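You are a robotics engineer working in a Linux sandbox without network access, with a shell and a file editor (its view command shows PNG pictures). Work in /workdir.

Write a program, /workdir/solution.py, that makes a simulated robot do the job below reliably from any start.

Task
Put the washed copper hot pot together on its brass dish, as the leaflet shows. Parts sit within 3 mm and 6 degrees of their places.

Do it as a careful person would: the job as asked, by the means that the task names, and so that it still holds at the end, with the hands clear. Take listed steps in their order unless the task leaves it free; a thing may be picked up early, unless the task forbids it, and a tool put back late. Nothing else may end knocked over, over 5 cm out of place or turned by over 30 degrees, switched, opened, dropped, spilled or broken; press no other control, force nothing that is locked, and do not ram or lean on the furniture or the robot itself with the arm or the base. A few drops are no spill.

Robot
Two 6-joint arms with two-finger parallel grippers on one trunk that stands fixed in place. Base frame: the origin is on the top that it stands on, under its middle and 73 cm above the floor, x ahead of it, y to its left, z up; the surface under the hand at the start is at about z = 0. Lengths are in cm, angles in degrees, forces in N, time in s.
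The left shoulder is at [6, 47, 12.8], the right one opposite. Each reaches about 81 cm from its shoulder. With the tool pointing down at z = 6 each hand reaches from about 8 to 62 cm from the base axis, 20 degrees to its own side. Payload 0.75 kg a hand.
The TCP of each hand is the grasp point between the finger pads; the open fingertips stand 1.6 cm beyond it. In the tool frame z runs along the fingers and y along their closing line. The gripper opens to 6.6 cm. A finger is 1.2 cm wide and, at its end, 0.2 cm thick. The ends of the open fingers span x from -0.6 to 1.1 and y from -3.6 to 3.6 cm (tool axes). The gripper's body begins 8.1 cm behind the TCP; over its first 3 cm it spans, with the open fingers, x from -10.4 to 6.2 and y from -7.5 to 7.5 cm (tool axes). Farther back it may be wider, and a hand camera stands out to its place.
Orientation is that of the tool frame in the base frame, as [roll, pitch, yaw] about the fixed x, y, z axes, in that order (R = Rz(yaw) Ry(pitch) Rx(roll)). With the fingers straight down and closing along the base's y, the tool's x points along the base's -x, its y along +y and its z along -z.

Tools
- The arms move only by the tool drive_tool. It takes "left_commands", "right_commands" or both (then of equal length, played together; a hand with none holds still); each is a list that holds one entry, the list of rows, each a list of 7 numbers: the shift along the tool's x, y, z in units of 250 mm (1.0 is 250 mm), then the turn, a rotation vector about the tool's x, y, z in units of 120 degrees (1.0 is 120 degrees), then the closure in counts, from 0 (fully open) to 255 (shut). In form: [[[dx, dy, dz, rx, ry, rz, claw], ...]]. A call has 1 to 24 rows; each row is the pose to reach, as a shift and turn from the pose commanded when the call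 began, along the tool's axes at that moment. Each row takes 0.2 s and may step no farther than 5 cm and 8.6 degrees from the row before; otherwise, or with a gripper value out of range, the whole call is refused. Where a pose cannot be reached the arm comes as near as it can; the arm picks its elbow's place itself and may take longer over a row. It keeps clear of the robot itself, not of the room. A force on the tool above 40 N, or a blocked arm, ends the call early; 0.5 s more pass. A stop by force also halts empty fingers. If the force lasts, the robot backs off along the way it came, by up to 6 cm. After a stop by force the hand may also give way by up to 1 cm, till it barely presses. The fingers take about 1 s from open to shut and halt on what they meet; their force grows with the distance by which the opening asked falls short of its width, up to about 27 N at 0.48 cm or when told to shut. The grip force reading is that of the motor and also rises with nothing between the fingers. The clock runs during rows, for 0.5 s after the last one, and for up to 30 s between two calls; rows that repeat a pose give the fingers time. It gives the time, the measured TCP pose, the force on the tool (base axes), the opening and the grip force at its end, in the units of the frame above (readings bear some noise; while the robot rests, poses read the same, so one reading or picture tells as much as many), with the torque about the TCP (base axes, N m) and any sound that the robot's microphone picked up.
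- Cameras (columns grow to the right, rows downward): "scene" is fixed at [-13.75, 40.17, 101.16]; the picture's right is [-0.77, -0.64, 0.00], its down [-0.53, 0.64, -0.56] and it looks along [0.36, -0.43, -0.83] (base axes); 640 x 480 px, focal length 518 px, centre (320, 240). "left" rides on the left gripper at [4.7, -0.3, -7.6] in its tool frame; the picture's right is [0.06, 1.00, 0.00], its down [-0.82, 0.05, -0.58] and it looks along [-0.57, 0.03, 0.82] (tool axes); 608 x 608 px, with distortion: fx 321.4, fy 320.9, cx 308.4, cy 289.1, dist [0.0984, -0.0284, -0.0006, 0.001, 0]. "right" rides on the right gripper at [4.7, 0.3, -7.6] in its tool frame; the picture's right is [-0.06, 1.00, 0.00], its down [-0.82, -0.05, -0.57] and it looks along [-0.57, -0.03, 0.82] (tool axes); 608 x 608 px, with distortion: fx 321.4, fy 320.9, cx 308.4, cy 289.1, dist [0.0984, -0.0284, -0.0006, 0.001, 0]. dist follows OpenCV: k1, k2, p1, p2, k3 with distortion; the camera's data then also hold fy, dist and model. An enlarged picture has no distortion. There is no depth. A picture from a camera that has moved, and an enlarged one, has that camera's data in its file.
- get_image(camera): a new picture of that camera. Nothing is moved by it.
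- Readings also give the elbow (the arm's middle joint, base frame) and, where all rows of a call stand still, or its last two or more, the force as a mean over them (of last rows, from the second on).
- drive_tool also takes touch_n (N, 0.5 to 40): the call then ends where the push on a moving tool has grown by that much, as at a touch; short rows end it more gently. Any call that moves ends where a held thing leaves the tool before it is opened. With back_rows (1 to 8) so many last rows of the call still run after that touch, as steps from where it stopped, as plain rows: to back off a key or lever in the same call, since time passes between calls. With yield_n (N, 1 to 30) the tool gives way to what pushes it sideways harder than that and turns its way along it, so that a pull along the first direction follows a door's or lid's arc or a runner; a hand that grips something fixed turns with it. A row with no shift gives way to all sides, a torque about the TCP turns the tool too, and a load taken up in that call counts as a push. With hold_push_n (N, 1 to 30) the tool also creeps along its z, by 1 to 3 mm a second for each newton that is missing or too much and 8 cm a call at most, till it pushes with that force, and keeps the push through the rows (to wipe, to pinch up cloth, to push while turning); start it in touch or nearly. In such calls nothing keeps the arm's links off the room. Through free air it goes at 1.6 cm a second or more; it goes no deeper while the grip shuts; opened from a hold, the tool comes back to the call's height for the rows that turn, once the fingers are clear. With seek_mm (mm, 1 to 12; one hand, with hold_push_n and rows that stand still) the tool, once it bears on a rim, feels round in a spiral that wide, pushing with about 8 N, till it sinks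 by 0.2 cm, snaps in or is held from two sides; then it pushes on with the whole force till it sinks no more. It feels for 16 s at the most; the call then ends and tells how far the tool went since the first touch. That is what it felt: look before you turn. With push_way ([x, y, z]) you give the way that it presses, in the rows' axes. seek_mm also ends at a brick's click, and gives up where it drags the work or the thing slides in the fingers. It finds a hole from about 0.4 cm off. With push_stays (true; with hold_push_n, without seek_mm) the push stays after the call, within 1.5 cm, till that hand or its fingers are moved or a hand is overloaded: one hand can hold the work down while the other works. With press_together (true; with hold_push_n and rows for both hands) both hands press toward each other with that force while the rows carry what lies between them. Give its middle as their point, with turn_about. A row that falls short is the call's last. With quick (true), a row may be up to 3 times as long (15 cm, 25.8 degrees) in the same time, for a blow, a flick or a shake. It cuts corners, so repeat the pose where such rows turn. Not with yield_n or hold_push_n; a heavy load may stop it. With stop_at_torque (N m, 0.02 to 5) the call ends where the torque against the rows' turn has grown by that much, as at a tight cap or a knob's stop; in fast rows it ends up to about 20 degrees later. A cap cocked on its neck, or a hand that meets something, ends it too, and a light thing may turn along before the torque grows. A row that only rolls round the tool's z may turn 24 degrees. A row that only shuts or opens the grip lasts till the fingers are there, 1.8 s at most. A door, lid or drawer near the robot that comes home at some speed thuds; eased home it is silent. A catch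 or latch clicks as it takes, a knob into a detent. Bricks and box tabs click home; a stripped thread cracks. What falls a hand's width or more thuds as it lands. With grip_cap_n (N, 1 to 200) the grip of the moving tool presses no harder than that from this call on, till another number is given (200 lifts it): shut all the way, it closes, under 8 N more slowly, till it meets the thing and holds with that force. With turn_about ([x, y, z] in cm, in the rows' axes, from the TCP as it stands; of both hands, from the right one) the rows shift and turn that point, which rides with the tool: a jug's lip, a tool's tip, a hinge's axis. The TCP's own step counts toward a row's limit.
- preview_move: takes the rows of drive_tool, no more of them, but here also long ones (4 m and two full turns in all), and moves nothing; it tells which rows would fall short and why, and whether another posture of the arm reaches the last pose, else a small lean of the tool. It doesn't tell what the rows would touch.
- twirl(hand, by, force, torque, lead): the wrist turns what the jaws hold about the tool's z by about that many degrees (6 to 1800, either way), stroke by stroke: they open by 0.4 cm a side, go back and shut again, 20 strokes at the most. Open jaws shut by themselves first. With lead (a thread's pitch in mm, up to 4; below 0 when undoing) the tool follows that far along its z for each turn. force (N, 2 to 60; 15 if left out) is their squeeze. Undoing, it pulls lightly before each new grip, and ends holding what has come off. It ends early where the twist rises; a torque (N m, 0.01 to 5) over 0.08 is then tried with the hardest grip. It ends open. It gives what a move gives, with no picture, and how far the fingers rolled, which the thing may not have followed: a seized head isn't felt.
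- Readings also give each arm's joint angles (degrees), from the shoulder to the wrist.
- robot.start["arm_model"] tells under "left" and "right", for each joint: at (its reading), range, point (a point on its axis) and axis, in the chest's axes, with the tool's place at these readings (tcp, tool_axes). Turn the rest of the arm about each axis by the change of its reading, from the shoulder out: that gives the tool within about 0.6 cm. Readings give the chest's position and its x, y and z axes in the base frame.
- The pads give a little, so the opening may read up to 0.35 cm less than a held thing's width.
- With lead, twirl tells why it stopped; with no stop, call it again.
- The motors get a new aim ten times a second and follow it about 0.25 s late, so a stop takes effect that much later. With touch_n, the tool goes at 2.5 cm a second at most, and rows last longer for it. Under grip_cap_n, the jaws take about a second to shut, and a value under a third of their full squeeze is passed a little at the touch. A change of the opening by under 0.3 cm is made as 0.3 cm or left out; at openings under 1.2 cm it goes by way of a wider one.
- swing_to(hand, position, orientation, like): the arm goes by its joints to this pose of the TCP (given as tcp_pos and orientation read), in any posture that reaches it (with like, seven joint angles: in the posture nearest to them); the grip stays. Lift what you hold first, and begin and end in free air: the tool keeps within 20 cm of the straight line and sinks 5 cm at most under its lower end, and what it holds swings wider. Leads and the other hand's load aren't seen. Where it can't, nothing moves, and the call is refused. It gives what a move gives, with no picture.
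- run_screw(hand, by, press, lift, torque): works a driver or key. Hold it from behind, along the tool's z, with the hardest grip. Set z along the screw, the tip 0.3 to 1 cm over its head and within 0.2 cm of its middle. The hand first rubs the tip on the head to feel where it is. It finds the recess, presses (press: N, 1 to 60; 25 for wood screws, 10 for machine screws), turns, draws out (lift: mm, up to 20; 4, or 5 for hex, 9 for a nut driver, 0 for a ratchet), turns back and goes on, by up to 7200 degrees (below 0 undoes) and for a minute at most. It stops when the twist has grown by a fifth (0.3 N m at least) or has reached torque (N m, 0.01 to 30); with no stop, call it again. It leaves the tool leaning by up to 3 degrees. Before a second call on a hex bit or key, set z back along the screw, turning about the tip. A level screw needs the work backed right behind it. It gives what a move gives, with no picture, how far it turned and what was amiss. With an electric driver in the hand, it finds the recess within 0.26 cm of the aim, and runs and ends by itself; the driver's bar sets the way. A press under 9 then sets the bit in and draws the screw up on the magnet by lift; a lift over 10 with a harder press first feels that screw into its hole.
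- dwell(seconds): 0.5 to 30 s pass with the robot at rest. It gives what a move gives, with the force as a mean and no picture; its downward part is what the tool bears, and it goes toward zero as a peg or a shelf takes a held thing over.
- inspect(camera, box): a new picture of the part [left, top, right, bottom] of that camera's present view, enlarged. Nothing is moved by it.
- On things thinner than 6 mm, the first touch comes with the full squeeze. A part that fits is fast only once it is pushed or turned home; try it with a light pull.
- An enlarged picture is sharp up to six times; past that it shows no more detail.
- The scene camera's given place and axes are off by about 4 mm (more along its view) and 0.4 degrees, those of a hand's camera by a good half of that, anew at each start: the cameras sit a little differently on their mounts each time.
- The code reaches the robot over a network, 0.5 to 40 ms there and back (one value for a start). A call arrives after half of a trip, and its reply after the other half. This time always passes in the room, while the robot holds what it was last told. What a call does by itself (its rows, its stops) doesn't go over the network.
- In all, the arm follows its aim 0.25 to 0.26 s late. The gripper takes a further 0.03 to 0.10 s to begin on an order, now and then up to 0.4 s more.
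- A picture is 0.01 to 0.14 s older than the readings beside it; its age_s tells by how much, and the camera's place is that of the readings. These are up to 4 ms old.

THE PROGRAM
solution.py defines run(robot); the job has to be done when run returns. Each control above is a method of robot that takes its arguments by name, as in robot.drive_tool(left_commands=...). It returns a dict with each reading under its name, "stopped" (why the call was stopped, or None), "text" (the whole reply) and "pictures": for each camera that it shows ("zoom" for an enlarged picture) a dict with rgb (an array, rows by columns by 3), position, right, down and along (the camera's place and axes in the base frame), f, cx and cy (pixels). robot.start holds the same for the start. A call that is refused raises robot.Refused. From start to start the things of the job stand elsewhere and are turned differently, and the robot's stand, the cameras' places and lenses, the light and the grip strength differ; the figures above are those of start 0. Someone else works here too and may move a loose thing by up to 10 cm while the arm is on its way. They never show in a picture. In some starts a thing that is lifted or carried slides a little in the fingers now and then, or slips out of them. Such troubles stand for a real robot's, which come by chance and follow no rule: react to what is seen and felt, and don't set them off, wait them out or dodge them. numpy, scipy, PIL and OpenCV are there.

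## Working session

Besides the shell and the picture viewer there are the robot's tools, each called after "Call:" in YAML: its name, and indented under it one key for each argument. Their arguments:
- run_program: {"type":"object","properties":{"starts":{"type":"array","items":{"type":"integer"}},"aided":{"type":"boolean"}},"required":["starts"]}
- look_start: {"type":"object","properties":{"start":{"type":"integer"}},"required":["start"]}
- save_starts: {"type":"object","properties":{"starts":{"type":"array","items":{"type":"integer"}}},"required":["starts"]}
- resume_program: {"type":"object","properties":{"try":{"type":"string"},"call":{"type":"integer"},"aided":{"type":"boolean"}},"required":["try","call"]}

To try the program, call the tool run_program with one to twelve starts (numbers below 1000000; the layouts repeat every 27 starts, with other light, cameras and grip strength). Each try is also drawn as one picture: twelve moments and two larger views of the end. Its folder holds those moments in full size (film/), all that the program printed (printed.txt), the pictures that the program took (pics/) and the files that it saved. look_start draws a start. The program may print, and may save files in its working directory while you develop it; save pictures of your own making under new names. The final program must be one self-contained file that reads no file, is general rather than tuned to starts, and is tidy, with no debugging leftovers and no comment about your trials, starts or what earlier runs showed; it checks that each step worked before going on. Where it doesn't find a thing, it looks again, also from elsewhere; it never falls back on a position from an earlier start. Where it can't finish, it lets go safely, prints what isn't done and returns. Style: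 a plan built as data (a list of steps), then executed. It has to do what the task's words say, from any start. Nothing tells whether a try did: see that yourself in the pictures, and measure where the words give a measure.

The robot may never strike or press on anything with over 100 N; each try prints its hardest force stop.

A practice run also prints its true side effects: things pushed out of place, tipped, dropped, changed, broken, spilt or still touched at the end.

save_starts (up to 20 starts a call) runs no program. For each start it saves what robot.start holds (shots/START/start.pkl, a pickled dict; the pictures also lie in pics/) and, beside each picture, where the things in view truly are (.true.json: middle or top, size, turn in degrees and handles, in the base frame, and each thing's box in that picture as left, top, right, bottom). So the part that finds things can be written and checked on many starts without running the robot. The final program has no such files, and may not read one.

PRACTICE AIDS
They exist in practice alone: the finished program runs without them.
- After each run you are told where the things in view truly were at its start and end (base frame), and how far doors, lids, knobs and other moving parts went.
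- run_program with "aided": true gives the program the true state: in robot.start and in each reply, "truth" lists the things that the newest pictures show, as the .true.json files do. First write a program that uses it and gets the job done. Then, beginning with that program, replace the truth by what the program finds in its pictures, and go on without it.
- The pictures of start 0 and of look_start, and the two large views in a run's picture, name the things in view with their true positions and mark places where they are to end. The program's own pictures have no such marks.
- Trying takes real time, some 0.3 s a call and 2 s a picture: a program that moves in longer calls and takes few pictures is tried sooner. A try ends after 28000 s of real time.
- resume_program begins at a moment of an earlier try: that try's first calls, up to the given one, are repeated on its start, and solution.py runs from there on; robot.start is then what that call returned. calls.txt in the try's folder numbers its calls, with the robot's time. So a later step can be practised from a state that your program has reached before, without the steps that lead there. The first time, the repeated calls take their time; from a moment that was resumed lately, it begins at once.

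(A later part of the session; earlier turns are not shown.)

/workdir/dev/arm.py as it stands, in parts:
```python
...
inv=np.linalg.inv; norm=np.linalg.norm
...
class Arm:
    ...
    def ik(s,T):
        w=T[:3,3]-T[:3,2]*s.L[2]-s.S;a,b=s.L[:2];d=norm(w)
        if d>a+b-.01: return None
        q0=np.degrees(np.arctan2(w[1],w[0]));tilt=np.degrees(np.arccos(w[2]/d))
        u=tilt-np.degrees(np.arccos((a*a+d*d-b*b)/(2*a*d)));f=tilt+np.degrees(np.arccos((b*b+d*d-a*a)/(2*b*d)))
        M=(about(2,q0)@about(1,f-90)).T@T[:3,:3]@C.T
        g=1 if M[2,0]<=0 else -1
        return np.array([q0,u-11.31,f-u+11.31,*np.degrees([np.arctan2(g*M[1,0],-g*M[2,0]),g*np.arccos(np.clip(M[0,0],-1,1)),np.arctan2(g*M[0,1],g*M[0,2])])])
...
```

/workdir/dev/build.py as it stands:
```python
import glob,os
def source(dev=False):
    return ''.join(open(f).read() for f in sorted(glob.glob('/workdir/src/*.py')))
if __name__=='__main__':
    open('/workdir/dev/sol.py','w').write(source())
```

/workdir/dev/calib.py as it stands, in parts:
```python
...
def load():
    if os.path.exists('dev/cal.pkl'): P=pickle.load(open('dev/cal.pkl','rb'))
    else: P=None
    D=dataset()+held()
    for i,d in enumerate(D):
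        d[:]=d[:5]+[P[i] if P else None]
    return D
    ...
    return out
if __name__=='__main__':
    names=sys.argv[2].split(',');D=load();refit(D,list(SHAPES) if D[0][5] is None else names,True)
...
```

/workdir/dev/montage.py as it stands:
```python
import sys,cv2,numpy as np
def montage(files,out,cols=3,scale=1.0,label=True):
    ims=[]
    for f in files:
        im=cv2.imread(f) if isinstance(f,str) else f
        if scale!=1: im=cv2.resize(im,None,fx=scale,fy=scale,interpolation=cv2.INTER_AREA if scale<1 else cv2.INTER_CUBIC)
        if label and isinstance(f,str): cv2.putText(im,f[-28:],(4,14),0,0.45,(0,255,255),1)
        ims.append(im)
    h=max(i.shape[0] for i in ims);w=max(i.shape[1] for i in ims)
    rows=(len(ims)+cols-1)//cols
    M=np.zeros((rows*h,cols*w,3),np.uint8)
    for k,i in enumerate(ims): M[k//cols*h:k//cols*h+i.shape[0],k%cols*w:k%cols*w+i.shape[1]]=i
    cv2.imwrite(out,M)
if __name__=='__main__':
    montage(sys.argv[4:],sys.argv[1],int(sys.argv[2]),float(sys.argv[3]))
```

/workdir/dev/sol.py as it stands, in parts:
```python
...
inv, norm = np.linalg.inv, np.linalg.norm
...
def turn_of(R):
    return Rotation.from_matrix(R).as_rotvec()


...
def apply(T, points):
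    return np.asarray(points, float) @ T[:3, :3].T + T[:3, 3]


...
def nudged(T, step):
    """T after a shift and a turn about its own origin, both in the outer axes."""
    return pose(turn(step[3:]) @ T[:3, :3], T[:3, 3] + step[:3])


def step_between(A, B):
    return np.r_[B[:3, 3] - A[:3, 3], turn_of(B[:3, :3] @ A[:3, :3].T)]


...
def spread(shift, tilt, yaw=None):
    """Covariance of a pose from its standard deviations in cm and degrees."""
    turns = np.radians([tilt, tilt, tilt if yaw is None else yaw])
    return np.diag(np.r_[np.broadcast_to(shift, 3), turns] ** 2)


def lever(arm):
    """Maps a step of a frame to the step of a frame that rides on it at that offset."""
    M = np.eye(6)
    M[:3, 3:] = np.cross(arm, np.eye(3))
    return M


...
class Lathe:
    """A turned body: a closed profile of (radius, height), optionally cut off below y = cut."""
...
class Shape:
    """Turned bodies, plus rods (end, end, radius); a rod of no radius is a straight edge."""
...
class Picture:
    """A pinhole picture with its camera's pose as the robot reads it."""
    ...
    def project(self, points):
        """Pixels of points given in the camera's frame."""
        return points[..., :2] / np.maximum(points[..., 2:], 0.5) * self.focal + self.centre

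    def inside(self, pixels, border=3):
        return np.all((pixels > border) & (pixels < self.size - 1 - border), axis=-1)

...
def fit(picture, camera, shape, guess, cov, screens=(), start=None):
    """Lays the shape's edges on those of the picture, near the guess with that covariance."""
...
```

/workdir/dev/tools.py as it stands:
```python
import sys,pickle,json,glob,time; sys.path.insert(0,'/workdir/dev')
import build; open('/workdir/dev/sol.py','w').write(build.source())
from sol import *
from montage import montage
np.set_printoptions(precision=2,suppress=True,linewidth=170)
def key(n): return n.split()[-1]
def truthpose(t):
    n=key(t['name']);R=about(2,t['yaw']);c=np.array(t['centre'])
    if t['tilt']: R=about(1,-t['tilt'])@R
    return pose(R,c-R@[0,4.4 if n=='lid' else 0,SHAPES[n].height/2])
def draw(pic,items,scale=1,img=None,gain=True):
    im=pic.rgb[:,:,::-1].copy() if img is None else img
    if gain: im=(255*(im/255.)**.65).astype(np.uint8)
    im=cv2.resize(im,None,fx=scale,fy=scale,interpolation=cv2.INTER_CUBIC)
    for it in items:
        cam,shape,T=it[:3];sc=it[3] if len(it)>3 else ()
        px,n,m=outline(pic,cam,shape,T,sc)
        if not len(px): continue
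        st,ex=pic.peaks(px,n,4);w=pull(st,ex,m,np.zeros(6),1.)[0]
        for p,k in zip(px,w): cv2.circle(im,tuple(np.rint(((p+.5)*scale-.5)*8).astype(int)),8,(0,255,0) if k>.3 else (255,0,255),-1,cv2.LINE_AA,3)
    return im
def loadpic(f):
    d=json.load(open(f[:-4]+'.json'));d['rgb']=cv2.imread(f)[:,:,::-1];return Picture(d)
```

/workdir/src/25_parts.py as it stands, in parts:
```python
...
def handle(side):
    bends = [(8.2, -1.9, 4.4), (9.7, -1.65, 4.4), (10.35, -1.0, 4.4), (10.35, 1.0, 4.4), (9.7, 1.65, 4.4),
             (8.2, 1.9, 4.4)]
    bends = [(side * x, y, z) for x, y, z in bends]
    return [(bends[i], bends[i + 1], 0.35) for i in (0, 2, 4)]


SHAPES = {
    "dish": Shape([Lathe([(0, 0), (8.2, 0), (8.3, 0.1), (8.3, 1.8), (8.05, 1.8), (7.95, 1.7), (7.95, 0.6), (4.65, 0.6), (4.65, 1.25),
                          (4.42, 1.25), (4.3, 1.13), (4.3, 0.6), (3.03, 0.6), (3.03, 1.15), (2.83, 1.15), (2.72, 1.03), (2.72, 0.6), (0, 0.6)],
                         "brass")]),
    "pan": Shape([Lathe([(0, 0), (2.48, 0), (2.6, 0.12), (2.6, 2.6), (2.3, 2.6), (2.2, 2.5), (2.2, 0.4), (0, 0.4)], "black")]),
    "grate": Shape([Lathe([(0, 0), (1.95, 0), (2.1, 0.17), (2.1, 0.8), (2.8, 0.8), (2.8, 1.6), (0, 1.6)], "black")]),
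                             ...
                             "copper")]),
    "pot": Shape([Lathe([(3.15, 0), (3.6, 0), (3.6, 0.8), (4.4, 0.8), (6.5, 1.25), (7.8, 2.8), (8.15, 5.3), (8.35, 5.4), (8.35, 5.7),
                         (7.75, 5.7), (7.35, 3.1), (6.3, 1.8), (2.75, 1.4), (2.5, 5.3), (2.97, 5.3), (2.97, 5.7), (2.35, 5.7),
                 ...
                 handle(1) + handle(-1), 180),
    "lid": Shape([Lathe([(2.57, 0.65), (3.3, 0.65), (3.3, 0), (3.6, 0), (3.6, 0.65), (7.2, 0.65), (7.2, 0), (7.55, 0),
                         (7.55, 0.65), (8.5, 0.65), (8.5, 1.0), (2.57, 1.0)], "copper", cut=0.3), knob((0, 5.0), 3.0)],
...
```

View /workdir/dev/leaf.png

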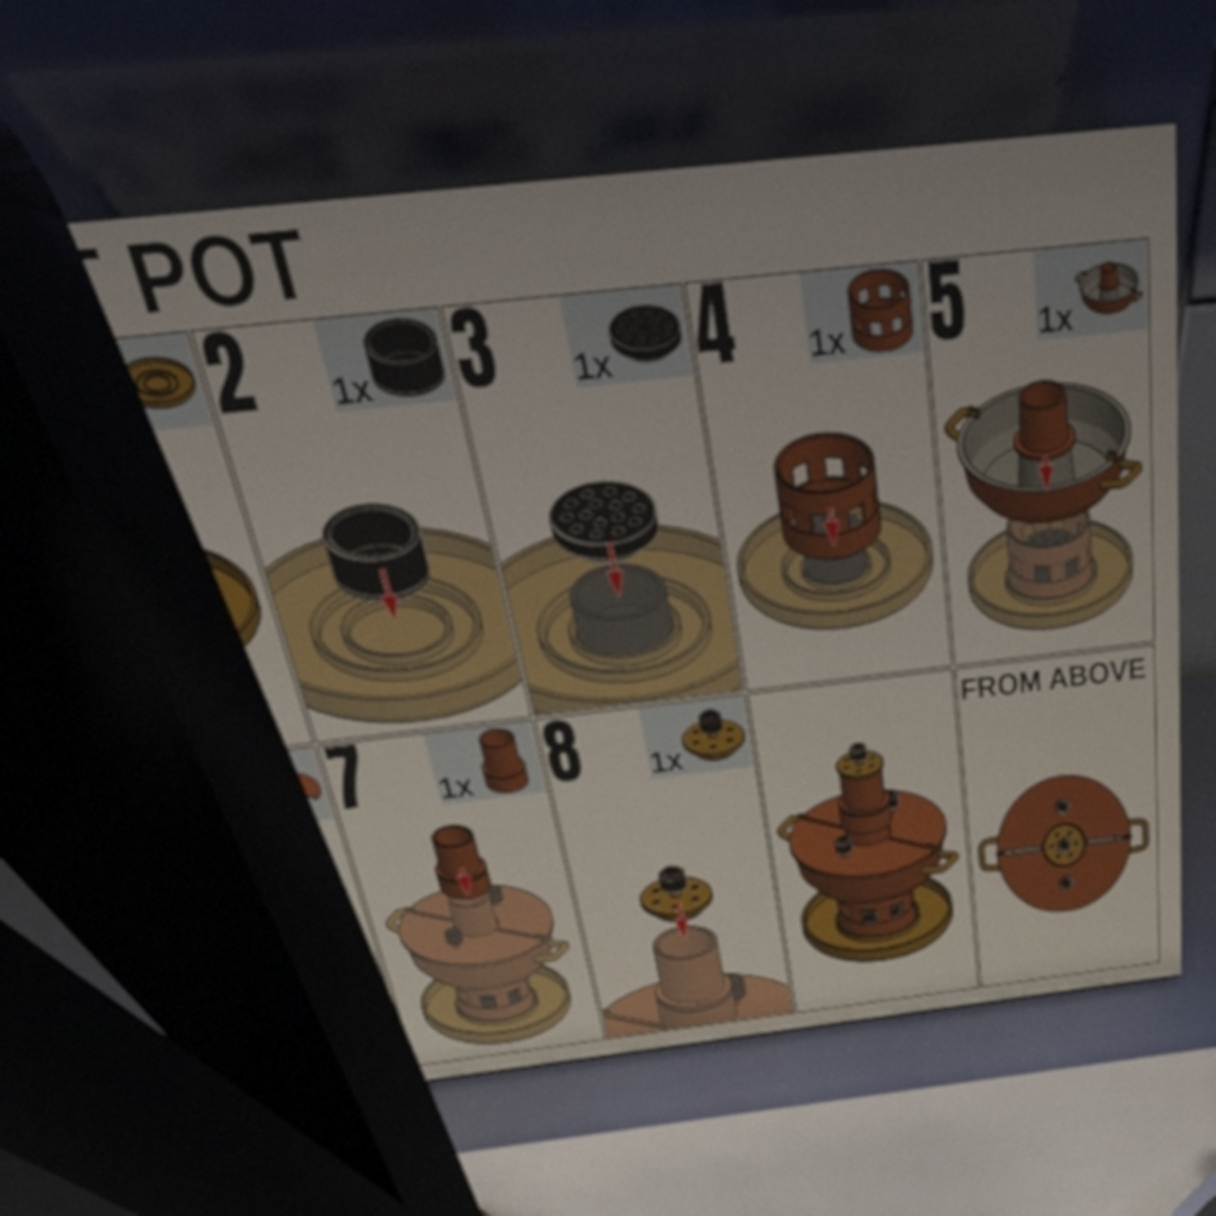

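View /workdir/dev/m1.png

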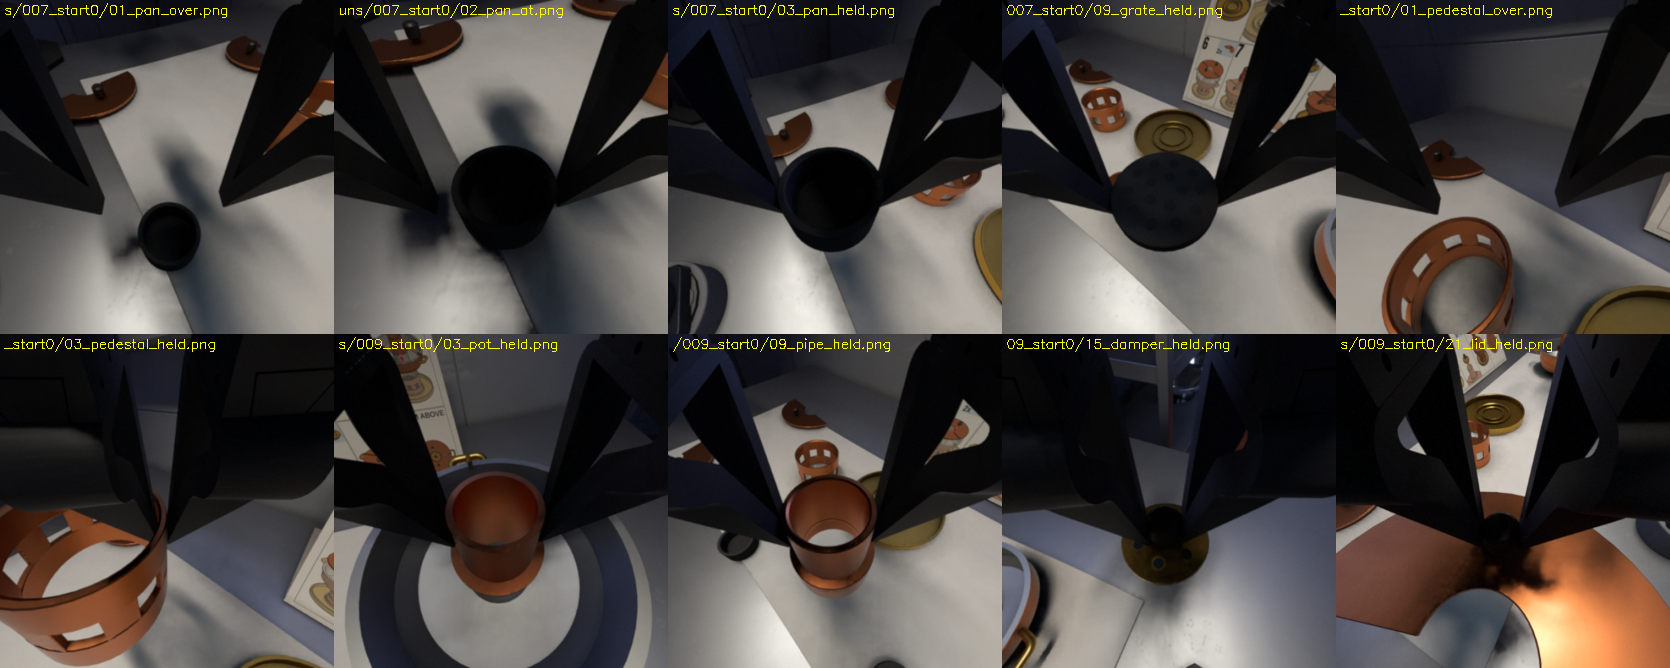

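View /workdir/dev/m2.png

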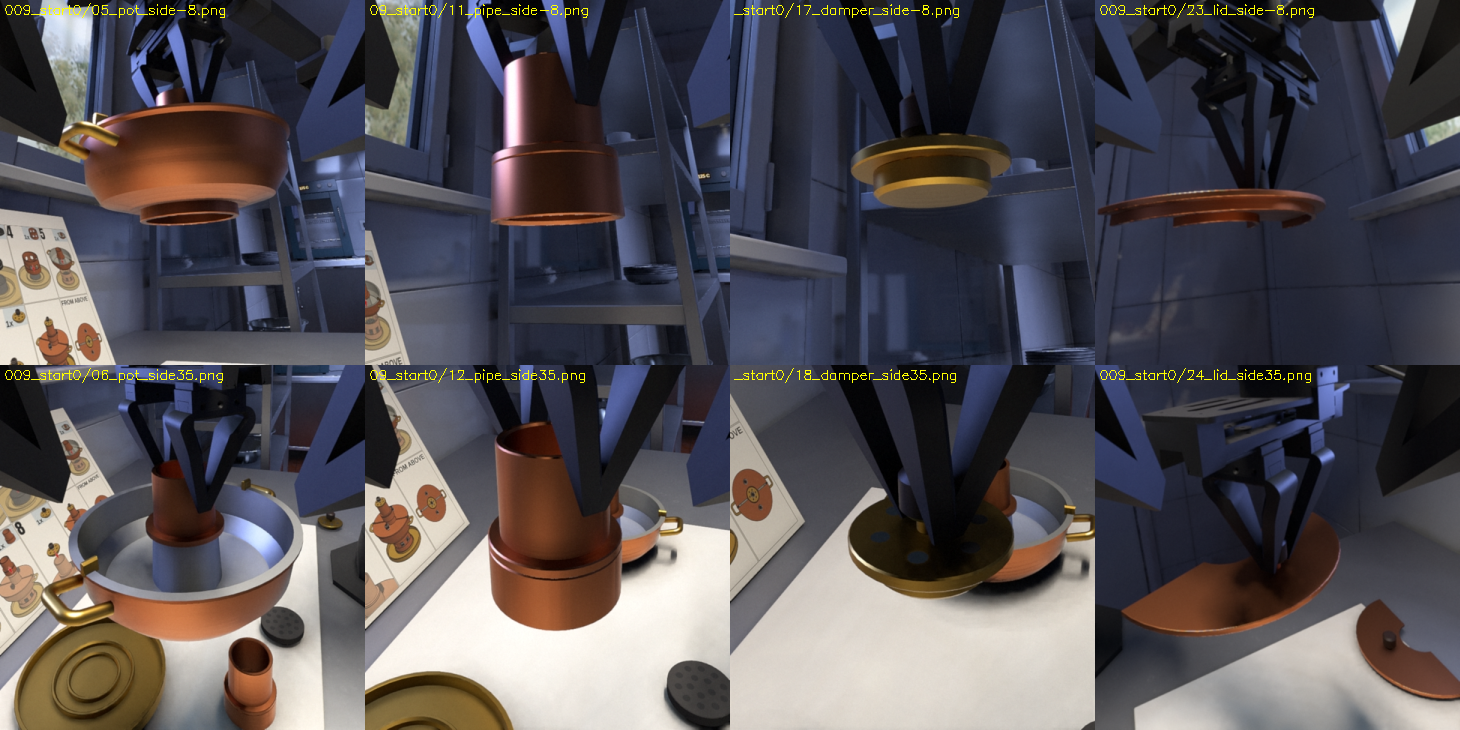

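```bash
cd /workdir; export OMP_NUM_THREADS=1
python3 - <<'E'
import re
s=open('src/25_parts.py').read()
a=s.index('    "pot": Shape');b=s.index('    "lid": Shape')
s=s[:a]+'''    "pot": Shape([Lathe([(3.15, 0), (3.62, 0), (3.62, 0.78), (4.4, 0.8), (6.49, 1.25), (7.75, 2.7), (8.17, 5.4), (8.36, 5.47),
                         (8.36, 5.75), (7.77, 5.75), (7.34, 2.98), (6.29, 1.68), (2.71, 1.23), (2.5, 5.35), (2.95, 5.35),
                         (2.95, 5.75), (2.3, 5.75), (2.21, 9.95), (1.91, 9.95), (2.41, 0.79), (3.15, 0.79)],
                        "copper", soft=(3, 5, 6))],
                 handle(1) + handle(-1), 180),
'''+s[b:]
s=s.replace("4.4), (9.7, -1.65, 4.4), (10.35, -1.0, 4.4), (10.35, 1.0, 4.4), (9.7, 1.65, 4.4)","4.65), (9.7, -1.65, 4.65), (10.35, -1.0, 4.65), (10.35, 1.0, 4.65), (9.7, 1.65, 4.65)").replace("(8.2, 1.9, 4.4)","(8.2, 1.9, 4.65)")
open('src/25_parts.py','w').write(s)
E
cat > dev/armerr.py <<'E'
from tools import *
import arm as A
class Rb: pass
rows=[]
for s in (1,3,5,10):
    rb=Rb();rb.start=pickle.load(open(f'shots/{s}/start.pkl','rb'))
    out,tr=pickle.load(open(f'runs/010_start{s}/pics.pkl','rb'))
    things=[(SHAPES[key(t['name'])],truthpose(t),key(t['name'])) for t in tr if key(t['name']) in SHAPES]
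    for h in('left','right'):
        a=A.Arm(rb,h);print('start',s,h)
        for o in out:
            if o['hand']!=h or o['name'].startswith('side'): continue
            pic=Picture(o['pic']);mount=inv(o['T'])@pic.pose;tool=o['T'].copy();P=spread(.6,3);n=0;names=[]
            for sh,T,nm in sorted(things,key=lambda t:-t[0].radius/norm(t[1][:3,3]-tool[:3,3])):
                cam=tool@mount;c=apply(inv(cam),T[:3,3])
                if c[2]<5 or not pic.inside(pic.project(c),20) or c[2]>60: continue
                H=-lever(T[:3,3]-tool[:3,3]);S=H@P@H.T+spread(.07,.5)
                f=fit(pic,cam,sh,T,S)
                if f.support<.42: continue
                m=step_between(T,f.T);C=inv(inv(S)+f.info);G=P@H.T@inv(S)
                tool=nudged(tool,G@m);P=P-G@(S-C)@G.T;n+=1;names.append(nm[:3])
            if n>=2:
                q=a.ik(o['T']);q2=a.ik(tool)
                if q2 is None: continue
                e=inv(o['T'])@tool
                print(' q',q.round().astype(int),'dq',(q2-q).round(1),'world',(tool-o['T'])[:3,3].round(1),'rot',np.degrees(turn_of(e[:3,:3])).round(1),n)
                rows.append((s,h,q,q2-q,o['T'],tool))
pickle.dump(rows,open('dev/armerr.pkl','wb'))
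E
timeout 500 python3 dev/armerr.py
```

```text
start 1 left
 q [-55   3  67   0 110   0] dq [-0.   0.7 -0.4  2.  -1.2  0.9] world [ 1.  -0.2 -0.2] rot [-1.9 -1.   0.2] 3
 q [-64 -19  97   0 116   0] dq [-1.   1.5 -2.5  2.4  0.1  0. ] world [ 0.8 -0.7  0.5] rot [-2.4 -0.9 -0.2] 6
 q [-19 -23 101   0 117   1] dq [-1.   0.2 -1.2  2.5  0.1  0. ] world [0.4 0.3 0.5] rot [-2.5 -0.9 -0.2] 2
 q [-59  29  65   0  69   0] dq [-0.3  0.4 -1.5  1.6  0.3  1.1] world [ 0.4 -0.3  0.5] rot [-1.4 -0.7  2. ] 3
 q [-59  29  65   0  68   0] dq [-0.4  0.5 -1.6  1.7  0.4  1. ] world [ 0.4 -0.3  0.5] rot [-1.5 -0.7  2. ] 3
 q [-73  27  67   0  77   0] dq [-0.5  0.6 -2.3  2.   0.9  0.7] world [ 0.4 -0.5  0.8] rot [-1.9 -0.8  1.6] 4
 q [-73  23  78   0  64   0] dq [-0.6  0.4 -1.9  2.1  0.8  0.6] world [ 0.3 -0.5  0.7] rot [-1.7 -0.7  2.1] 4
 q [ -2   9  96 -13  75  94] dq [-1.4 -0.1 -1.1  3.1  0.2 -0.9] world [0.3 0.1 0.5] rot [-0.6  3.   1.5] 4
 q [-29 -42 143  -1  70   0] dq [-4.  -0.8 -0.8  4.3  0.7 -3.3] world [0.2 0.1 0.7] rot [-3.4 -1.1  2. ] 2
 q [-28 -40 142  -2  72   9] dq [-3.6 -0.7 -1.1  4.1  0.8 -3. ] world [0.3 0.1 0.8] rot [-3.6 -0.6  1.8] 2
start 1 right
 q [ 55   4  65   0 111   0] dq [ 0.1  0.   0.7 -1.5 -1.3 -2.4] world [ 0.5  0.  -0.3] rot [ 1.4 -0.5 -2. ] 5
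 q [ 65 -19  97   0 117   0] dq [ 0.9  0.2 -0.  -2.  -1.2 -1.9] world [ 0.5  0.3 -0.2] rot [ 2.  -0.9 -1.9] 7
 q [ 20 -23 100   0 117   0] dq [ 1.3 -0.1  0.6 -1.8 -1.1 -2. ] world [ 0.2 -0.1 -0.3] rot [ 2.  -0.5 -2.4] 3
 q [58 32 60  0 77  0] dq [ 0.9 -0.7  1.5 -2.2 -1.8 -1.9] world [-0.1  0.1 -0.1] rot [ 2.  -1.  -3.3] 2
 q [58 32 60  0 77  0] dq [ 0.9 -0.8  1.6 -2.3 -2.  -1.8] world [-0.1  0.1 -0. ] rot [ 2.1 -1.1 -3.3] 2
 q [71 22 76  0 80  0] dq [ 0.8  0.1 -0.2 -2.  -0.6 -1.9] world [0.1 0.3 0.1] rot [ 2.  -0.7 -3.1] 3
 q [71 23 74  0 83 34] dq [ 0.7 -0.1  0.2 -1.9 -0.8 -2.3] world [ 0.1  0.2 -0. ] rot [ 1.2 -1.6 -3.3] 3
 q [ 69   2 106   0  67   0] dq [ 1.   0.1 -0.3 -2.2 -0.2 -1.8] world [0.1 0.2 0.1] rot [ 1.9 -0.4 -3.6] 4
 q [ 70   0 108  -2  63   9] dq [ 1.   0.1 -0.2 -2.2 -0.3 -1.9] world [0.1 0.2 0.1] rot [ 1.7 -0.7 -3.9] 4
 q [ 31 -35 136   0  69   0] dq [ 0.9 -0.   0.4 -1.8 -1.  -1.8] world [ 0.3 -0.1 -0.1] rot [ 1.5 -0.6 -3.4] 3
 q [ 31 -29 131   1  76 -26] dq [ 1.2  0.   0.3 -1.9 -1.2 -1.4] world [ 0.3 -0.1 -0.2] rot [ 2.   0.1 -3.1] 4
 q [ 85 -33 137  -1  69   0] dq [ 1.4  0.5 -1.  -2.3  0.4 -1.5] world [0.3 0.3 0.4] rot [ 2.  -0.  -3.7] 3
 q [ 96 -29 134 -11  75 100] dq [ 1.6  0.7 -0.3 -2.2 -0.4 -1.1] world [0.1 0.5 0. ] rot [-0.7 -2.1 -3.4] 2
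start 3 left
 q [-55   3  67   0 110   0] dq [-0.8  1.2 -1.2  3.8  0.7  1.3] world [ 0.8  0.1 -0.1] rot [-3.6  0.6  0.7] 5
 q [-65 -19  97   0 116   0] dq [-0.7  1.4 -1.6  4.3  1.   1.5] world [1.2 0.  0.3] rot [-4.   0.8  0.3] 7
 q [-19 -23 101   0 117   1] dq [-1.2  0.4 -0.9  3.9  0.5  1. ] world [0.4 0.7 0.3] rot [-3.7  0.   0.3] 2
 q [-63  32  61   0  76   0] dq [-0.7  0.9 -1.5  3.9  1.2  1.4] world [ 0.6  0.1 -0. ] rot [-3.6  0.6  2.9] 2
 q [-63  32  60   0  77   0] dq [-0.7  0.8 -1.3  3.9  1.1  1.3] world [ 0.6  0.2 -0. ] rot [-3.6  0.6  2.9] 2
 q [-74   4 104   0  62   0] dq [-0.6  0.6 -0.9  4.   1.2  1.4] world [0.8 0.2 0.1] rot [-3.5  0.9  3.7] 4
 q [-75   8  96   2  73 -40] dq [-0.5  0.5 -0.9  4.   1.3  1.6] world [1.  0.2 0.2] rot [-3.6 -1.7  3.2] 3
 q [-78  25  71   1  78   0] dq [-0.6  0.8 -1.4  3.8  1.4  1.1] world [0.8 0.1 0.1] rot [-3.7  0.9  2.4] 3
 q [-78  22  78   1  70   0] dq [-0.6  0.8 -1.3  3.8  1.5  1.1] world [0.7 0.1 0. ] rot [-3.4  0.9  3. ] 3
 q [-45 -38 141   0  67   1] dq [-0.9  1.4 -0.7  3.9 -0.1  1.2] world [ 1.   0.4 -0. ] rot [-3.4  0.6  3.6] 2
 q [-41 -35 139  -4  69  29] dq [-0.8  0.9 -0.9  3.9  0.6  1.1] world [0.9 0.6 0.1] rot [-2.8  2.3  3.3] 6
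start 3 right
 q [ 25  -3  74   0 109   0] dq [-1.8  0.9 -0.1  1.2  0.9 -4.3] world [ 0.3 -0.6 -0.4] rot [-1.2  1.6 -2.9] 2
 q [ 55   4  66   0 111   0] dq [-2.1 -0.   0.3  1.2  0.9 -4.8] world [ 0.5 -0.8 -0.1] rot [-1.2  1.2 -3.1] 5
 q [ 65 -19  97   0 116   1] dq [-2.1 -0.1 -0.1  0.3  1.1 -5.2] world [ 0.4 -0.7  0.2] rot [-0.8  0.9 -3.2] 7
 q [ 20 -23 100   0 117   0] dq [-0.5  1.2 -0.8  0.1  1.3 -3.3] world [ 0.1 -0.1  0.1] rot [-0.3  1.7 -2.9] 2
 q [61 24 73 -1 71  0] dq [-1.  -0.2  0.1  1.   1.1 -4.1] world [ 0.2 -0.6  0.1] rot [-0.8  0.9 -2.8] 3
 q [61 24 76 -1 67  0] dq [-0.9 -0.2  0.   1.1  1.2 -4.1] world [ 0.2 -0.6  0.1] rot [-0.8  1.  -2.8] 3
 q [79 29 68 -1 63  0] dq [-1.  -0.9  0.8  1.3  1.  -4.2] world [ 0.4 -0.7  0.3] rot [-0.8  0.8 -2.7] 3
 q [79 28 70 -1 60  0] dq [-0.9 -1.   0.8  1.2  0.9 -4.2] world [ 0.4 -0.8  0.3] rot [-0.7  0.8 -2.7] 3
 q [77 19 82 -1 75  0] dq [-1.2 -0.8  0.3  1.1  1.3 -4.4] world [ 0.4 -0.7  0.4] rot [-1.   0.8 -2.9] 5
 q [ 75  16  88   3  67 -18] dq [-1.4 -0.5  0.   1.4  1.5 -4.7] world [ 0.5 -0.7  0.3] rot [-1.4  0.5 -2.8] 4
 q [ 28   7  89   6  81 -67] dq [-0.9  1.  -0.9  0.9  1.5 -4.1] world [ 0.1 -0.3 -0.3] rot [-1.8 -0.3 -3. ] 4
 q [ 73  -2 106  -1  74   1] dq [-1.5 -0.5  0.5  1.1  0.7 -4.7] world [ 0.4 -0.7  0. ] rot [-1.   0.7 -2.9] 6
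 q [ 75  -7 113  -6  64  29] dq [-1.1 -0.5  0.6  0.7  0.5 -4.2] world [ 0.3 -0.6 -0.1] rot [-0.1  0.8 -2.8] 5
start 5 left
 q [ 11  -9  81  -1 108   0] dq [ 0.6 -0.5  0.5 -1.7 -0.9 -3.5] world [ 0.1 -0.2  0.1] rot [ 1.6 -1.  -3.6] 2
 q [-24  -3  74  -1 109   0] dq [-0.1 -1.   1.3 -1.3 -1.5 -4.4] world [-0.3 -0.4 -0.1] rot [ 1.3 -1.2 -3.9] 3
 q [-55   3  66   0 110   0] dq [ 0.8 -0.6  1.5 -2.2 -1.9 -3.6] world [-0.  -0.3 -0.3] rot [ 2.1 -1.  -3.8] 4
 q [-65 -19  97   0 116   0] dq [ 0.2 -0.2 -0.3 -1.9 -0.4 -4.2] world [-0.4 -0.4  0.1] rot [ 1.8 -0.8 -3.6] 7
 q [-19 -23 100   0 117   1] dq [-0.2 -0.5 -0.  -1.6 -0.5 -4.5] world [-0.2 -0.5  0.1] rot [ 1.4 -1.  -3.6] 3
 q [-81  -5 114   1  65   0] dq [-0.4 -0.3  0.1 -1.5 -0.8 -4.9] world [-0.6 -0.3  0.1] rot [ 1.4 -0.9 -5.2] 4
 q [-84  -5 114   8  64 -44] dq [-0.2  0.3 -0.6 -1.3 -0.4 -4.7] world [-0.5 -0.5  0.1] rot [ 1.3  0.4 -5.1] 3
 q [-32 -12 120 -10  68  63] dq [ 0.  -0.8  1.2 -1.7 -1.7 -4.1] world [-0.2 -0.4 -0. ] rot [-0.5 -2.  -4.9] 3
 q [ 14 -39 141  -1  72   1] dq [ 1.3 -1.   0.2 -2.  -0.4 -2.8] world [ 0.1 -0.2  0.2] rot [ 1.7 -1.2 -4.7] 2
 q [ 13 -36 139  -1  74  -2] dq [ 1.3 -1.   0.2 -2.  -0.5 -2.8] world [ 0.1 -0.2  0.2] rot [ 1.9 -1.1 -4.6] 2
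start 5 right
 q [ 55   3  66   0 111   0] dq [-1.4 -0.  -0.1  0.3  1.1  0.6] world [ 0.4 -0.8  0.1] rot [-0.2  0.9  2. ] 3
 q [ 65 -19  97   0 116   0] dq [-1.3 -0.2 -0.3 -0.5  1.2  0.7] world [ 0.4 -0.6  0.3] rot [0.2 0.7 2.2] 5
 q [ 19 -23 100   0 117  -1] dq [-1.4  0.7 -1.  -0.2  1.5  0.7] world [ 0.1 -0.5  0.3] rot [-0.2  1.1  2.2] 2
 q [ 62 -38 140   0  66   0] dq [-1.6 -0.9  0.   0.   1.7  0.3] world [ 0.2 -0.8  0.2] rot [0.3 0.9 1.9] 5
 q [ 74 -30 135 -11  76 100] dq [ 0.6  0.2 -0.5 -1.   1.7  2.5] world [ 0.1 -0.3  0.3] rot [ 1.1 -1.3  1.7] 2
 q [ 42  18  75   2  87 -76] dq [-0.9  0.4 -0.7  0.2  1.5  1.1] world [ 0.3 -0.6  0. ] rot [-1.2  0.1  2. ] 4
 q [ 44 -19 124   0  72   0] dq [-0.9 -0.2 -0.  -0.1  1.   1.1] world [ 0.1 -0.6  0.1] rot [0.2 0.8 1.9] 2
 q [ 44 -22 126   0  69   0] dq [-0.9 -0.1  0.  -0.1  0.9  1.1] world [ 0.1 -0.6  0. ] rot [0.2 0.8 1.9] 2
 q [ 67   0 108   0  66   0] dq [-0.9 -0.5 -0.5  0.3  2.4  0.9] world [ 0.3 -0.7  0.5] rot [-0.1  1.3  1.9] 4
 q [ 66  -3 112   1  61  -7] dq [-1.2  0.   0.1  0.   0.5  0.2] world [ 0.6 -0.5 -0.1] rot [0.1 0.7 1.4] 2
start 10 left
 q [ 11  -9  81  -1 108   1] dq [-3.4  1.8 -1.8  3.9  1.8 -2. ] world [ 0.4 -0.5  0. ] rot [-3.7  1.6  0.2] 2
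 q [-24  -3  74  -1 109   1] dq [-2.1  1.4 -0.5  3.7  0.5 -0.9] world [ 0.4 -0.2 -0.5] rot [-3.5  1.3 -0. ] 2
 q [-55   3  67   0 110   0] dq [ 0.2  1.9 -1.8  2.3  1.3  1.6] world [ 1.   0.1 -0.3] rot [-2.1  1.5  0.6] 3
 q [-65 -19  97   0 116   0] dq [ 0.5  1.3 -1.   2.8  1.   2. ] world [1.  0.2 0.1] rot [-2.3  1.4  0.3] 6
 q [-20 -23 100   0 117   0] dq [-1.8  2.3 -1.5  2.9  1.3 -0.5] world [0.7 0.1 0. ] rot [-3.   2.  -0.1] 3
 q [-55 -18 126   0  65  -1] dq [-0.   1.6 -1.4  2.4  1.3  1.8] world [ 0.8  0.2 -0.1] rot [-2.2  1.5  2.8] 3
 q [-52 -16 124  -4  68  45] dq [-0.6  1.2 -1.   2.8  1.4  1. ] world [ 0.5  0.3 -0.1] rot [-0.7  3.   2.6] 4
 q [ 15 -11 120 -13  70  88] dq [-2.5  1.1 -1.1  3.4  1.4 -1.1] world [-0.1 -0.3 -0.2] rot [1.8 3.3 2.5] 3
 q [-31 -29 134   0  72   0] dq [-2.2  2.8 -2.1  3.7  1.6 -1. ] world [0.7 0.1 0.1] rot [-3.5  2.2  2.3] 3
 q [-29 -32 136  -2  69  15] dq [-0.3  2.5 -1.7  2.4  1.1  1.5] world [ 0.7  0.4 -0.1] rot [-1.6  2.5  2.6] 4
start 10 right
 q [ 55   4  65   0 111   0] dq [-2.4 -0.3  0.   1.9  1.4 -4.4] world [ 0.3 -1.   0.2] rot [-1.8  1.  -2.7] 3
 q [ 65 -19  97   0 117   0] dq [-1.5 -0.5  0.2  0.8  0.9 -4. ] world [ 0.  -0.6  0.2] rot [-1.1  0.6 -2.9] 5
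 q [ 20 -23 100   0 117   0] dq [-1.3  0.9 -1.1  0.8  1.7 -3.9] world [ 0.  -0.2  0.3] rot [-1.1  1.4 -3.1] 2
 q [71 13 88  0 78  0] dq [-1.1 -0.9  0.3  1.1  1.6 -3.6] world [ 0.1 -0.8  0.5] rot [-1.1  0.9 -2.3] 5
 q [ 72 -33 134  -1  68   0] dq [-1.1  1.3 -0.8  0.8  0.6 -3.4] world [ 0.2  0.2 -0.1] rot [-0.6  1.  -2. ] 3
 q [ 71 -33 135   0  68  -6] dq [-2.3 -1.   0.3  1.7  1.5 -4.7] world [ 0.1 -0.7  0.1] rot [-1.2  0.5 -1.9] 4
 q [ 39 -42 141   0  78   0] dq [-4.7  0.1 -0.9  1.7  2.2 -7.6] world [ 0.1 -0.7  0.4] rot [-1.6  1.3 -2.6] 3
```

```bash
cd /workdir; export OMP_NUM_THREADS=1
cat > dev/fing.py <<'E'
from tools import *
import arm as A
P=pickle.load(open('runs/009_start0/pics.pkl','rb'))
print(type(P), len(P)); 
x=P[0] if isinstance(P,list) else list(P.items())[0]
print([ (k if not isinstance(k,(dict,np.ndarray)) else type(k)) for k in x])
E
python3 dev/fing.py; cat runs/009_start0/solution.py; ls runs/009_start0/pics | head -30; cat runs/009_start0/pics/*right.json | head -40
```

```text
<class 'list'> 24
['pot_over', <class 'dict'>, <class 'numpy.ndarray'>]
import sys,time,pickle; sys.path.insert(0,'/workdir/dev')
from arm import *
np.set_printoptions(precision=2,suppress=True,linewidth=170)
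def run(robot):
    L,R=Arm(robot,'left'),Arm(robot,'right')
    tr={}
    for t in robot.start['truth']: tr[t['name'].split()[-1]]=t
    out=[];log=open('log.txt','w')
    def keep(n,p,a): out.append((n,p,a.T)); cv2.imwrite(f'{len(out):02d}_{n}.png',p['rgb'][::-1,::-1,::-1])
    def shot(a,n): keep(n,robot.get_image(camera=a.h)['pictures'][a.h],a)
    def home(a): a.joints(a.ik(a.down([28,np.sign(a.S[1])*36,27])))
    home(L);home(R)
    for n,a,dz,rad in(('pan',R,2.3,5),('grate',R,2.0,5),('pedestal',R,5.5,8),('pot',R,9,13),('pipe',R,5.8,7),('damper',R,3.0,5),('lid',L,2.9,11))[3:]:
        o=L if a is R else R;t=tr[n];p=np.array([*t['centre'][:2],t['foot_top_z'][0]+dz])
        ln=18 if n=="pedestal" else 0
        if n=='lid': p[:2]+=0.9*np.array([-np.sin(np.radians(t['yaw'])),np.cos(np.radians(t['yaw']))])
        if n=='pedestal': p-=3.9*a.down(p)[:3,1]
        a.joints(a.ik(a.down([*p[:2],22],ln)))
        a.line(a.down(p+[0,0,7],ln));a.settle(a.down(p+[0,0,7],ln),.1);shot(a,n+'_over')
        a.line(pose(a.cmd[:3,:3],a.cmd[:3,3]-[0,0,7]),1);k=a.settle(a.down(p,ln),.1);shot(a,n+'_at')
        c=a.cmd.copy();r=a.grip(255);print(n,k,r[a.h+'_opening'],r[a.h+'_finger_force'],file=log);
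        a.line(a.down([*p[:2],22],ln));shot(a,n+'_held')
        P=np.array([30,np.sign(a.S[1])*12,29]);a.joints(a.ik(a.down(P,ln)))
        X=a.T[:3,3]-[0,0,dz*.7]
        if n=='pedestal': X+=3.9*a.T[:3,1]
        u=unit([*(o.S-X)[:2],0]);d=max(20,rad*2.2)
        for el in(-22,-8,35):
            T=aim(o,X+d*(u*np.cos(np.radians(el))+[0,0,np.sin(np.radians(el))]),X,-22);q=o.ik(T);print(el,q,file=log)
            o.joints(q);print((o.T[:3,3]-T[:3,3]),file=log);keep(f'{n}_side{el}',zoom(o,X,rad*1.15),o)
        print(a.r[a.h+'_opening'],a.r[a.h+'_wrist_force'],file=log)
        home(o);a.joints(a.ik(a.down([*p[:2],22],ln)));a.line(pose(c[:3,:3],c[:3,3]+[0,0,3]));a.line(c,.5);a.grip(0);a.line(a.down([*p[:2],22],ln));home(a)
        pickle.dump(out,open('pics.pkl','wb'))
000_left.json
000_left.png
000_right.json
000_right.png
000_scene.json
000_scene.png
007_right.json
007_right.png
010_right.json
010_right.png
014_right.json
014_right.png
018_zoom.json
018_zoom.png
021_zoom.json
021_zoom.png
023_zoom.json
023_zoom.png
038_right.json
038_right.png
043_right.json
043_right.png
046_right.json
046_right.png
050_zoom.json
050_zoom.png
052_zoom.json
052_zoom.png
055_zoom.json
055_zoom.png
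{"position": [24.05, -34.95, 41.98], "right": [0.0616, 0.9981, -0.006], "down": [0.8215, -0.0473, 0.5681], "along": [0.5668, -0.0399, -0.8228], "f": 321.4, "cx": 308.4, "cy": 289.1, "fy": 320.9, "dist": [0.0984, -0.0284, -0.0006, 0.001, 0], "model": "radial", "age_s": 0.111}{"position": [31.88, -50.02, 24.45], "right": [0.19, 0.9818, 0.0035], "down": [0.8035, -0.1575, 0.574], "along": [0.5641, -0.1063, -0.8188], "f": 321.4, "cx": 308.4, "cy": 289.1, "fy": 320.9, "dist": [0.0984, -0.0284, -0.0006, 0.001, 0], "model": "radial", "age_s": 0.114}{"position": [31.95, -49.98, 17.45], "right": [0.1926, 0.9813, -0.0004], "down": [0.8002, -0.1569, 0.5788], "along": [0.568, -0.1119, -0.8154], "f": 321.4, "cx": 308.4, "cy": 289.1, "fy": 320.9, "dist": [0.0984, -0.0284, -0.0006, 0.001, 0], "model": "radial", "age_s": 0.098}{"position": [32.02, -49.94, 28.63], "right": [0.1916, 0.9815, 0.0023], "down": [0.8217, -0.1618, 0.5464], "along": [0.5366, -0.1028, -0.8375], "f": 321.4, "cx": 308.4, "cy": 289.1, "fy": 320.9, "dist": [0.0984, -0.0284, -0.0006, 0.001, 0], "model": "radial", "age_s": 0.116}{"position": [22.63, -22.29, 21.1], "right": [-0.7834, 0.6215, 0.0007], "down": [0.5103, 0.6427, 0.5715], "along": [0.3547, 0.4481, -0.8206], "f": 321.4, "cx": 308.4, "cy": 289.1, "fy": 320.9, "dist": [0.0984, -0.0284, -0.0006, 0.001, 0], "model": "radial", "age_s": 0.102}{"position": [22.6, -22.23, 14.08], "right": [-0.7853, 0.619, 0.0012], "down": [0.5068, 0.6419, 0.5756], "along": [0.3555, 0.4527, -0.8178], "f": 321.4, "cx": 308.4, "cy": 289.1, "fy": 320.9, "dist": [0.0984, -0.0284, -0.0006, 0.001, 0], "model": "radial", "age_s": 0.106}{"position": [22.73, -22.16, 28.76], "right": [-0.7864, 0.6176, -0.0079], "down": [0.5087, 0.6548, 0.559], "along": [0.3505, 0.4355, -0.8291], "f": 321.4, "cx":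 308.4, "cy": 289.1, "fy": 320.9, "dist": [0.0984, -0.0284, -0.0006, 0.001, 0], "model": "radial", "age_s": 0.092}{"position": [13.46, -58.32, 17.51], "right": [0.8801, 0.4748, 0.0047], "down": [0.389, -0.7264, 0.5665], "along": [0.2725, -0.4968, -0.824], "f": 321.4, "cx": 308.4, "cy": 289.1, "fy": 320.9, "dist": [0.0984, -0.0284, -0.0006, 0.001, 0], "model": "radial", "age_s": 0.096}{"position": [13.48, -58.33, 10.64], "right": [0.8768, 0.4808, -0.0022], "down": [0.3945, -0.7166, 0.5753], "along": [0.275, -0.5052, -0.8179], "f": 321.4, "cx": 308.4, "cy": 289.1, "fy": 320.9, "dist": [0.0984, -0.0284, -0.0006, 0.001, 0], "model": "radial", "age_s": 0.113}{"position": [13.53, -58.56, 29.08], "right": [0.876, 0.4823, 0.0041], "down": [0.3987, -0.7292, 0.5563], "along": [0.2712, -0.4856, -0.831], "f": 321.4, "cx": 308.4, "cy": 289.1, "fy": 320.9, "dist": [0.0984, -0.0284, -0.0006, 0.001, 0], "model": "radial", "age_s": 0.122}
```

```bash
cd /workdir; export OMP_NUM_THREADS=1
cat > dev/fing.py <<'E'
from tools import *
P=pickle.load(open('runs/009_start0/pics.pkl','rb'))
D={n:(Picture(p),T) for n,p,T in P}
def grid(n):
    pic=D[n][0];im=(255*(pic.rgb[:,:,::-1]/255.)**.4).astype(np.uint8).copy();im=cv2.resize(im,None,fx=1.4,fy=1.4)
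    for k in range(0,608,50):
        cv2.putText(im,str(k),(int(k*1.4),12),0,.4,(0,255,255));cv2.putText(im,str(k),(0,int(k*1.4)),0,.4,(0,255,255))
        for j in range(0,608,50): cv2.circle(im,(int(k*1.4),int(j*1.4)),1,(0,255,255),-1)
    return im
if __name__=='__main__':
    cv2.imwrite('dev/m1.png',np.hstack([grid('pipe_over'),grid('lid_held')]))
    print(inv(D['pipe_over'][1])@D['pipe_over'][0].pose)
E
python3 dev/fing.py; cat runs/009_start0/log.txt | head -30
```

```text
[[-0.06 -0.82 -0.57  4.73]
 [ 1.   -0.05 -0.04  0.39]
 [ 0.   -0.58  0.82 -7.68]
 [ 0.    0.    0.    1.  ]]
pot 1 4.59 26.8
-22 [-67.63  10.19 144.66   0.3  -73.69   3.25]
[ 0.5  -0.1  -0.03]
-8 [-67.62 -10.62 141.07   0.53 -35.29   2.99]
[ 0.21  0.07 -1.33]
35 [-67.74   0.81  73.21  -0.13  64.15   3.61]
[-0.17  0.13 -0.33]
4.59 [-9.2, -12.8, -16.4]
pipe 2 4.43 26.7
-22 [-67.61  10.2  125.17   0.26 -54.21   3.2 ]
[10.67  8.2  -2.1 ]
-8 [-67.61   0.25 119.9    0.5  -24.99   2.96]
[ 0.23  0.24 -0.18]
35 [-67.67  15.75  57.63  -0.1   64.77   3.57]
[ 0.17  0.28 -0.7 ]
4.43 [-7.3, -11.4, -10.1]
damper 1 1.67 27.0
-22 [-67.74   7.09 124.66   0.27 -50.59   3.18]
[0.08 0.28 0.04]
-8 [-67.74  -2.   118.41   0.59 -21.25   2.86]
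[ 0.15  0.15 -1.74]
35 [-67.8   16.81  52.14  -0.1   69.21   3.56]
[ 0.1   0.26 -0.53]
1.67 [-8.6, -12.0, -10.1]
lid 1 1.71 27.5
-22 [ 67.88   3.62 133.98  -0.03 -56.49  -3.52]
[0.13 0.11 0.23]
-8 [ 67.88  -8.78 127.5   -0.06 -23.62  -3.48]
[-0.02 -0.03 -1.33]
35 [67.88 10.32 57.25  0.02 70.53 -3.55]
```

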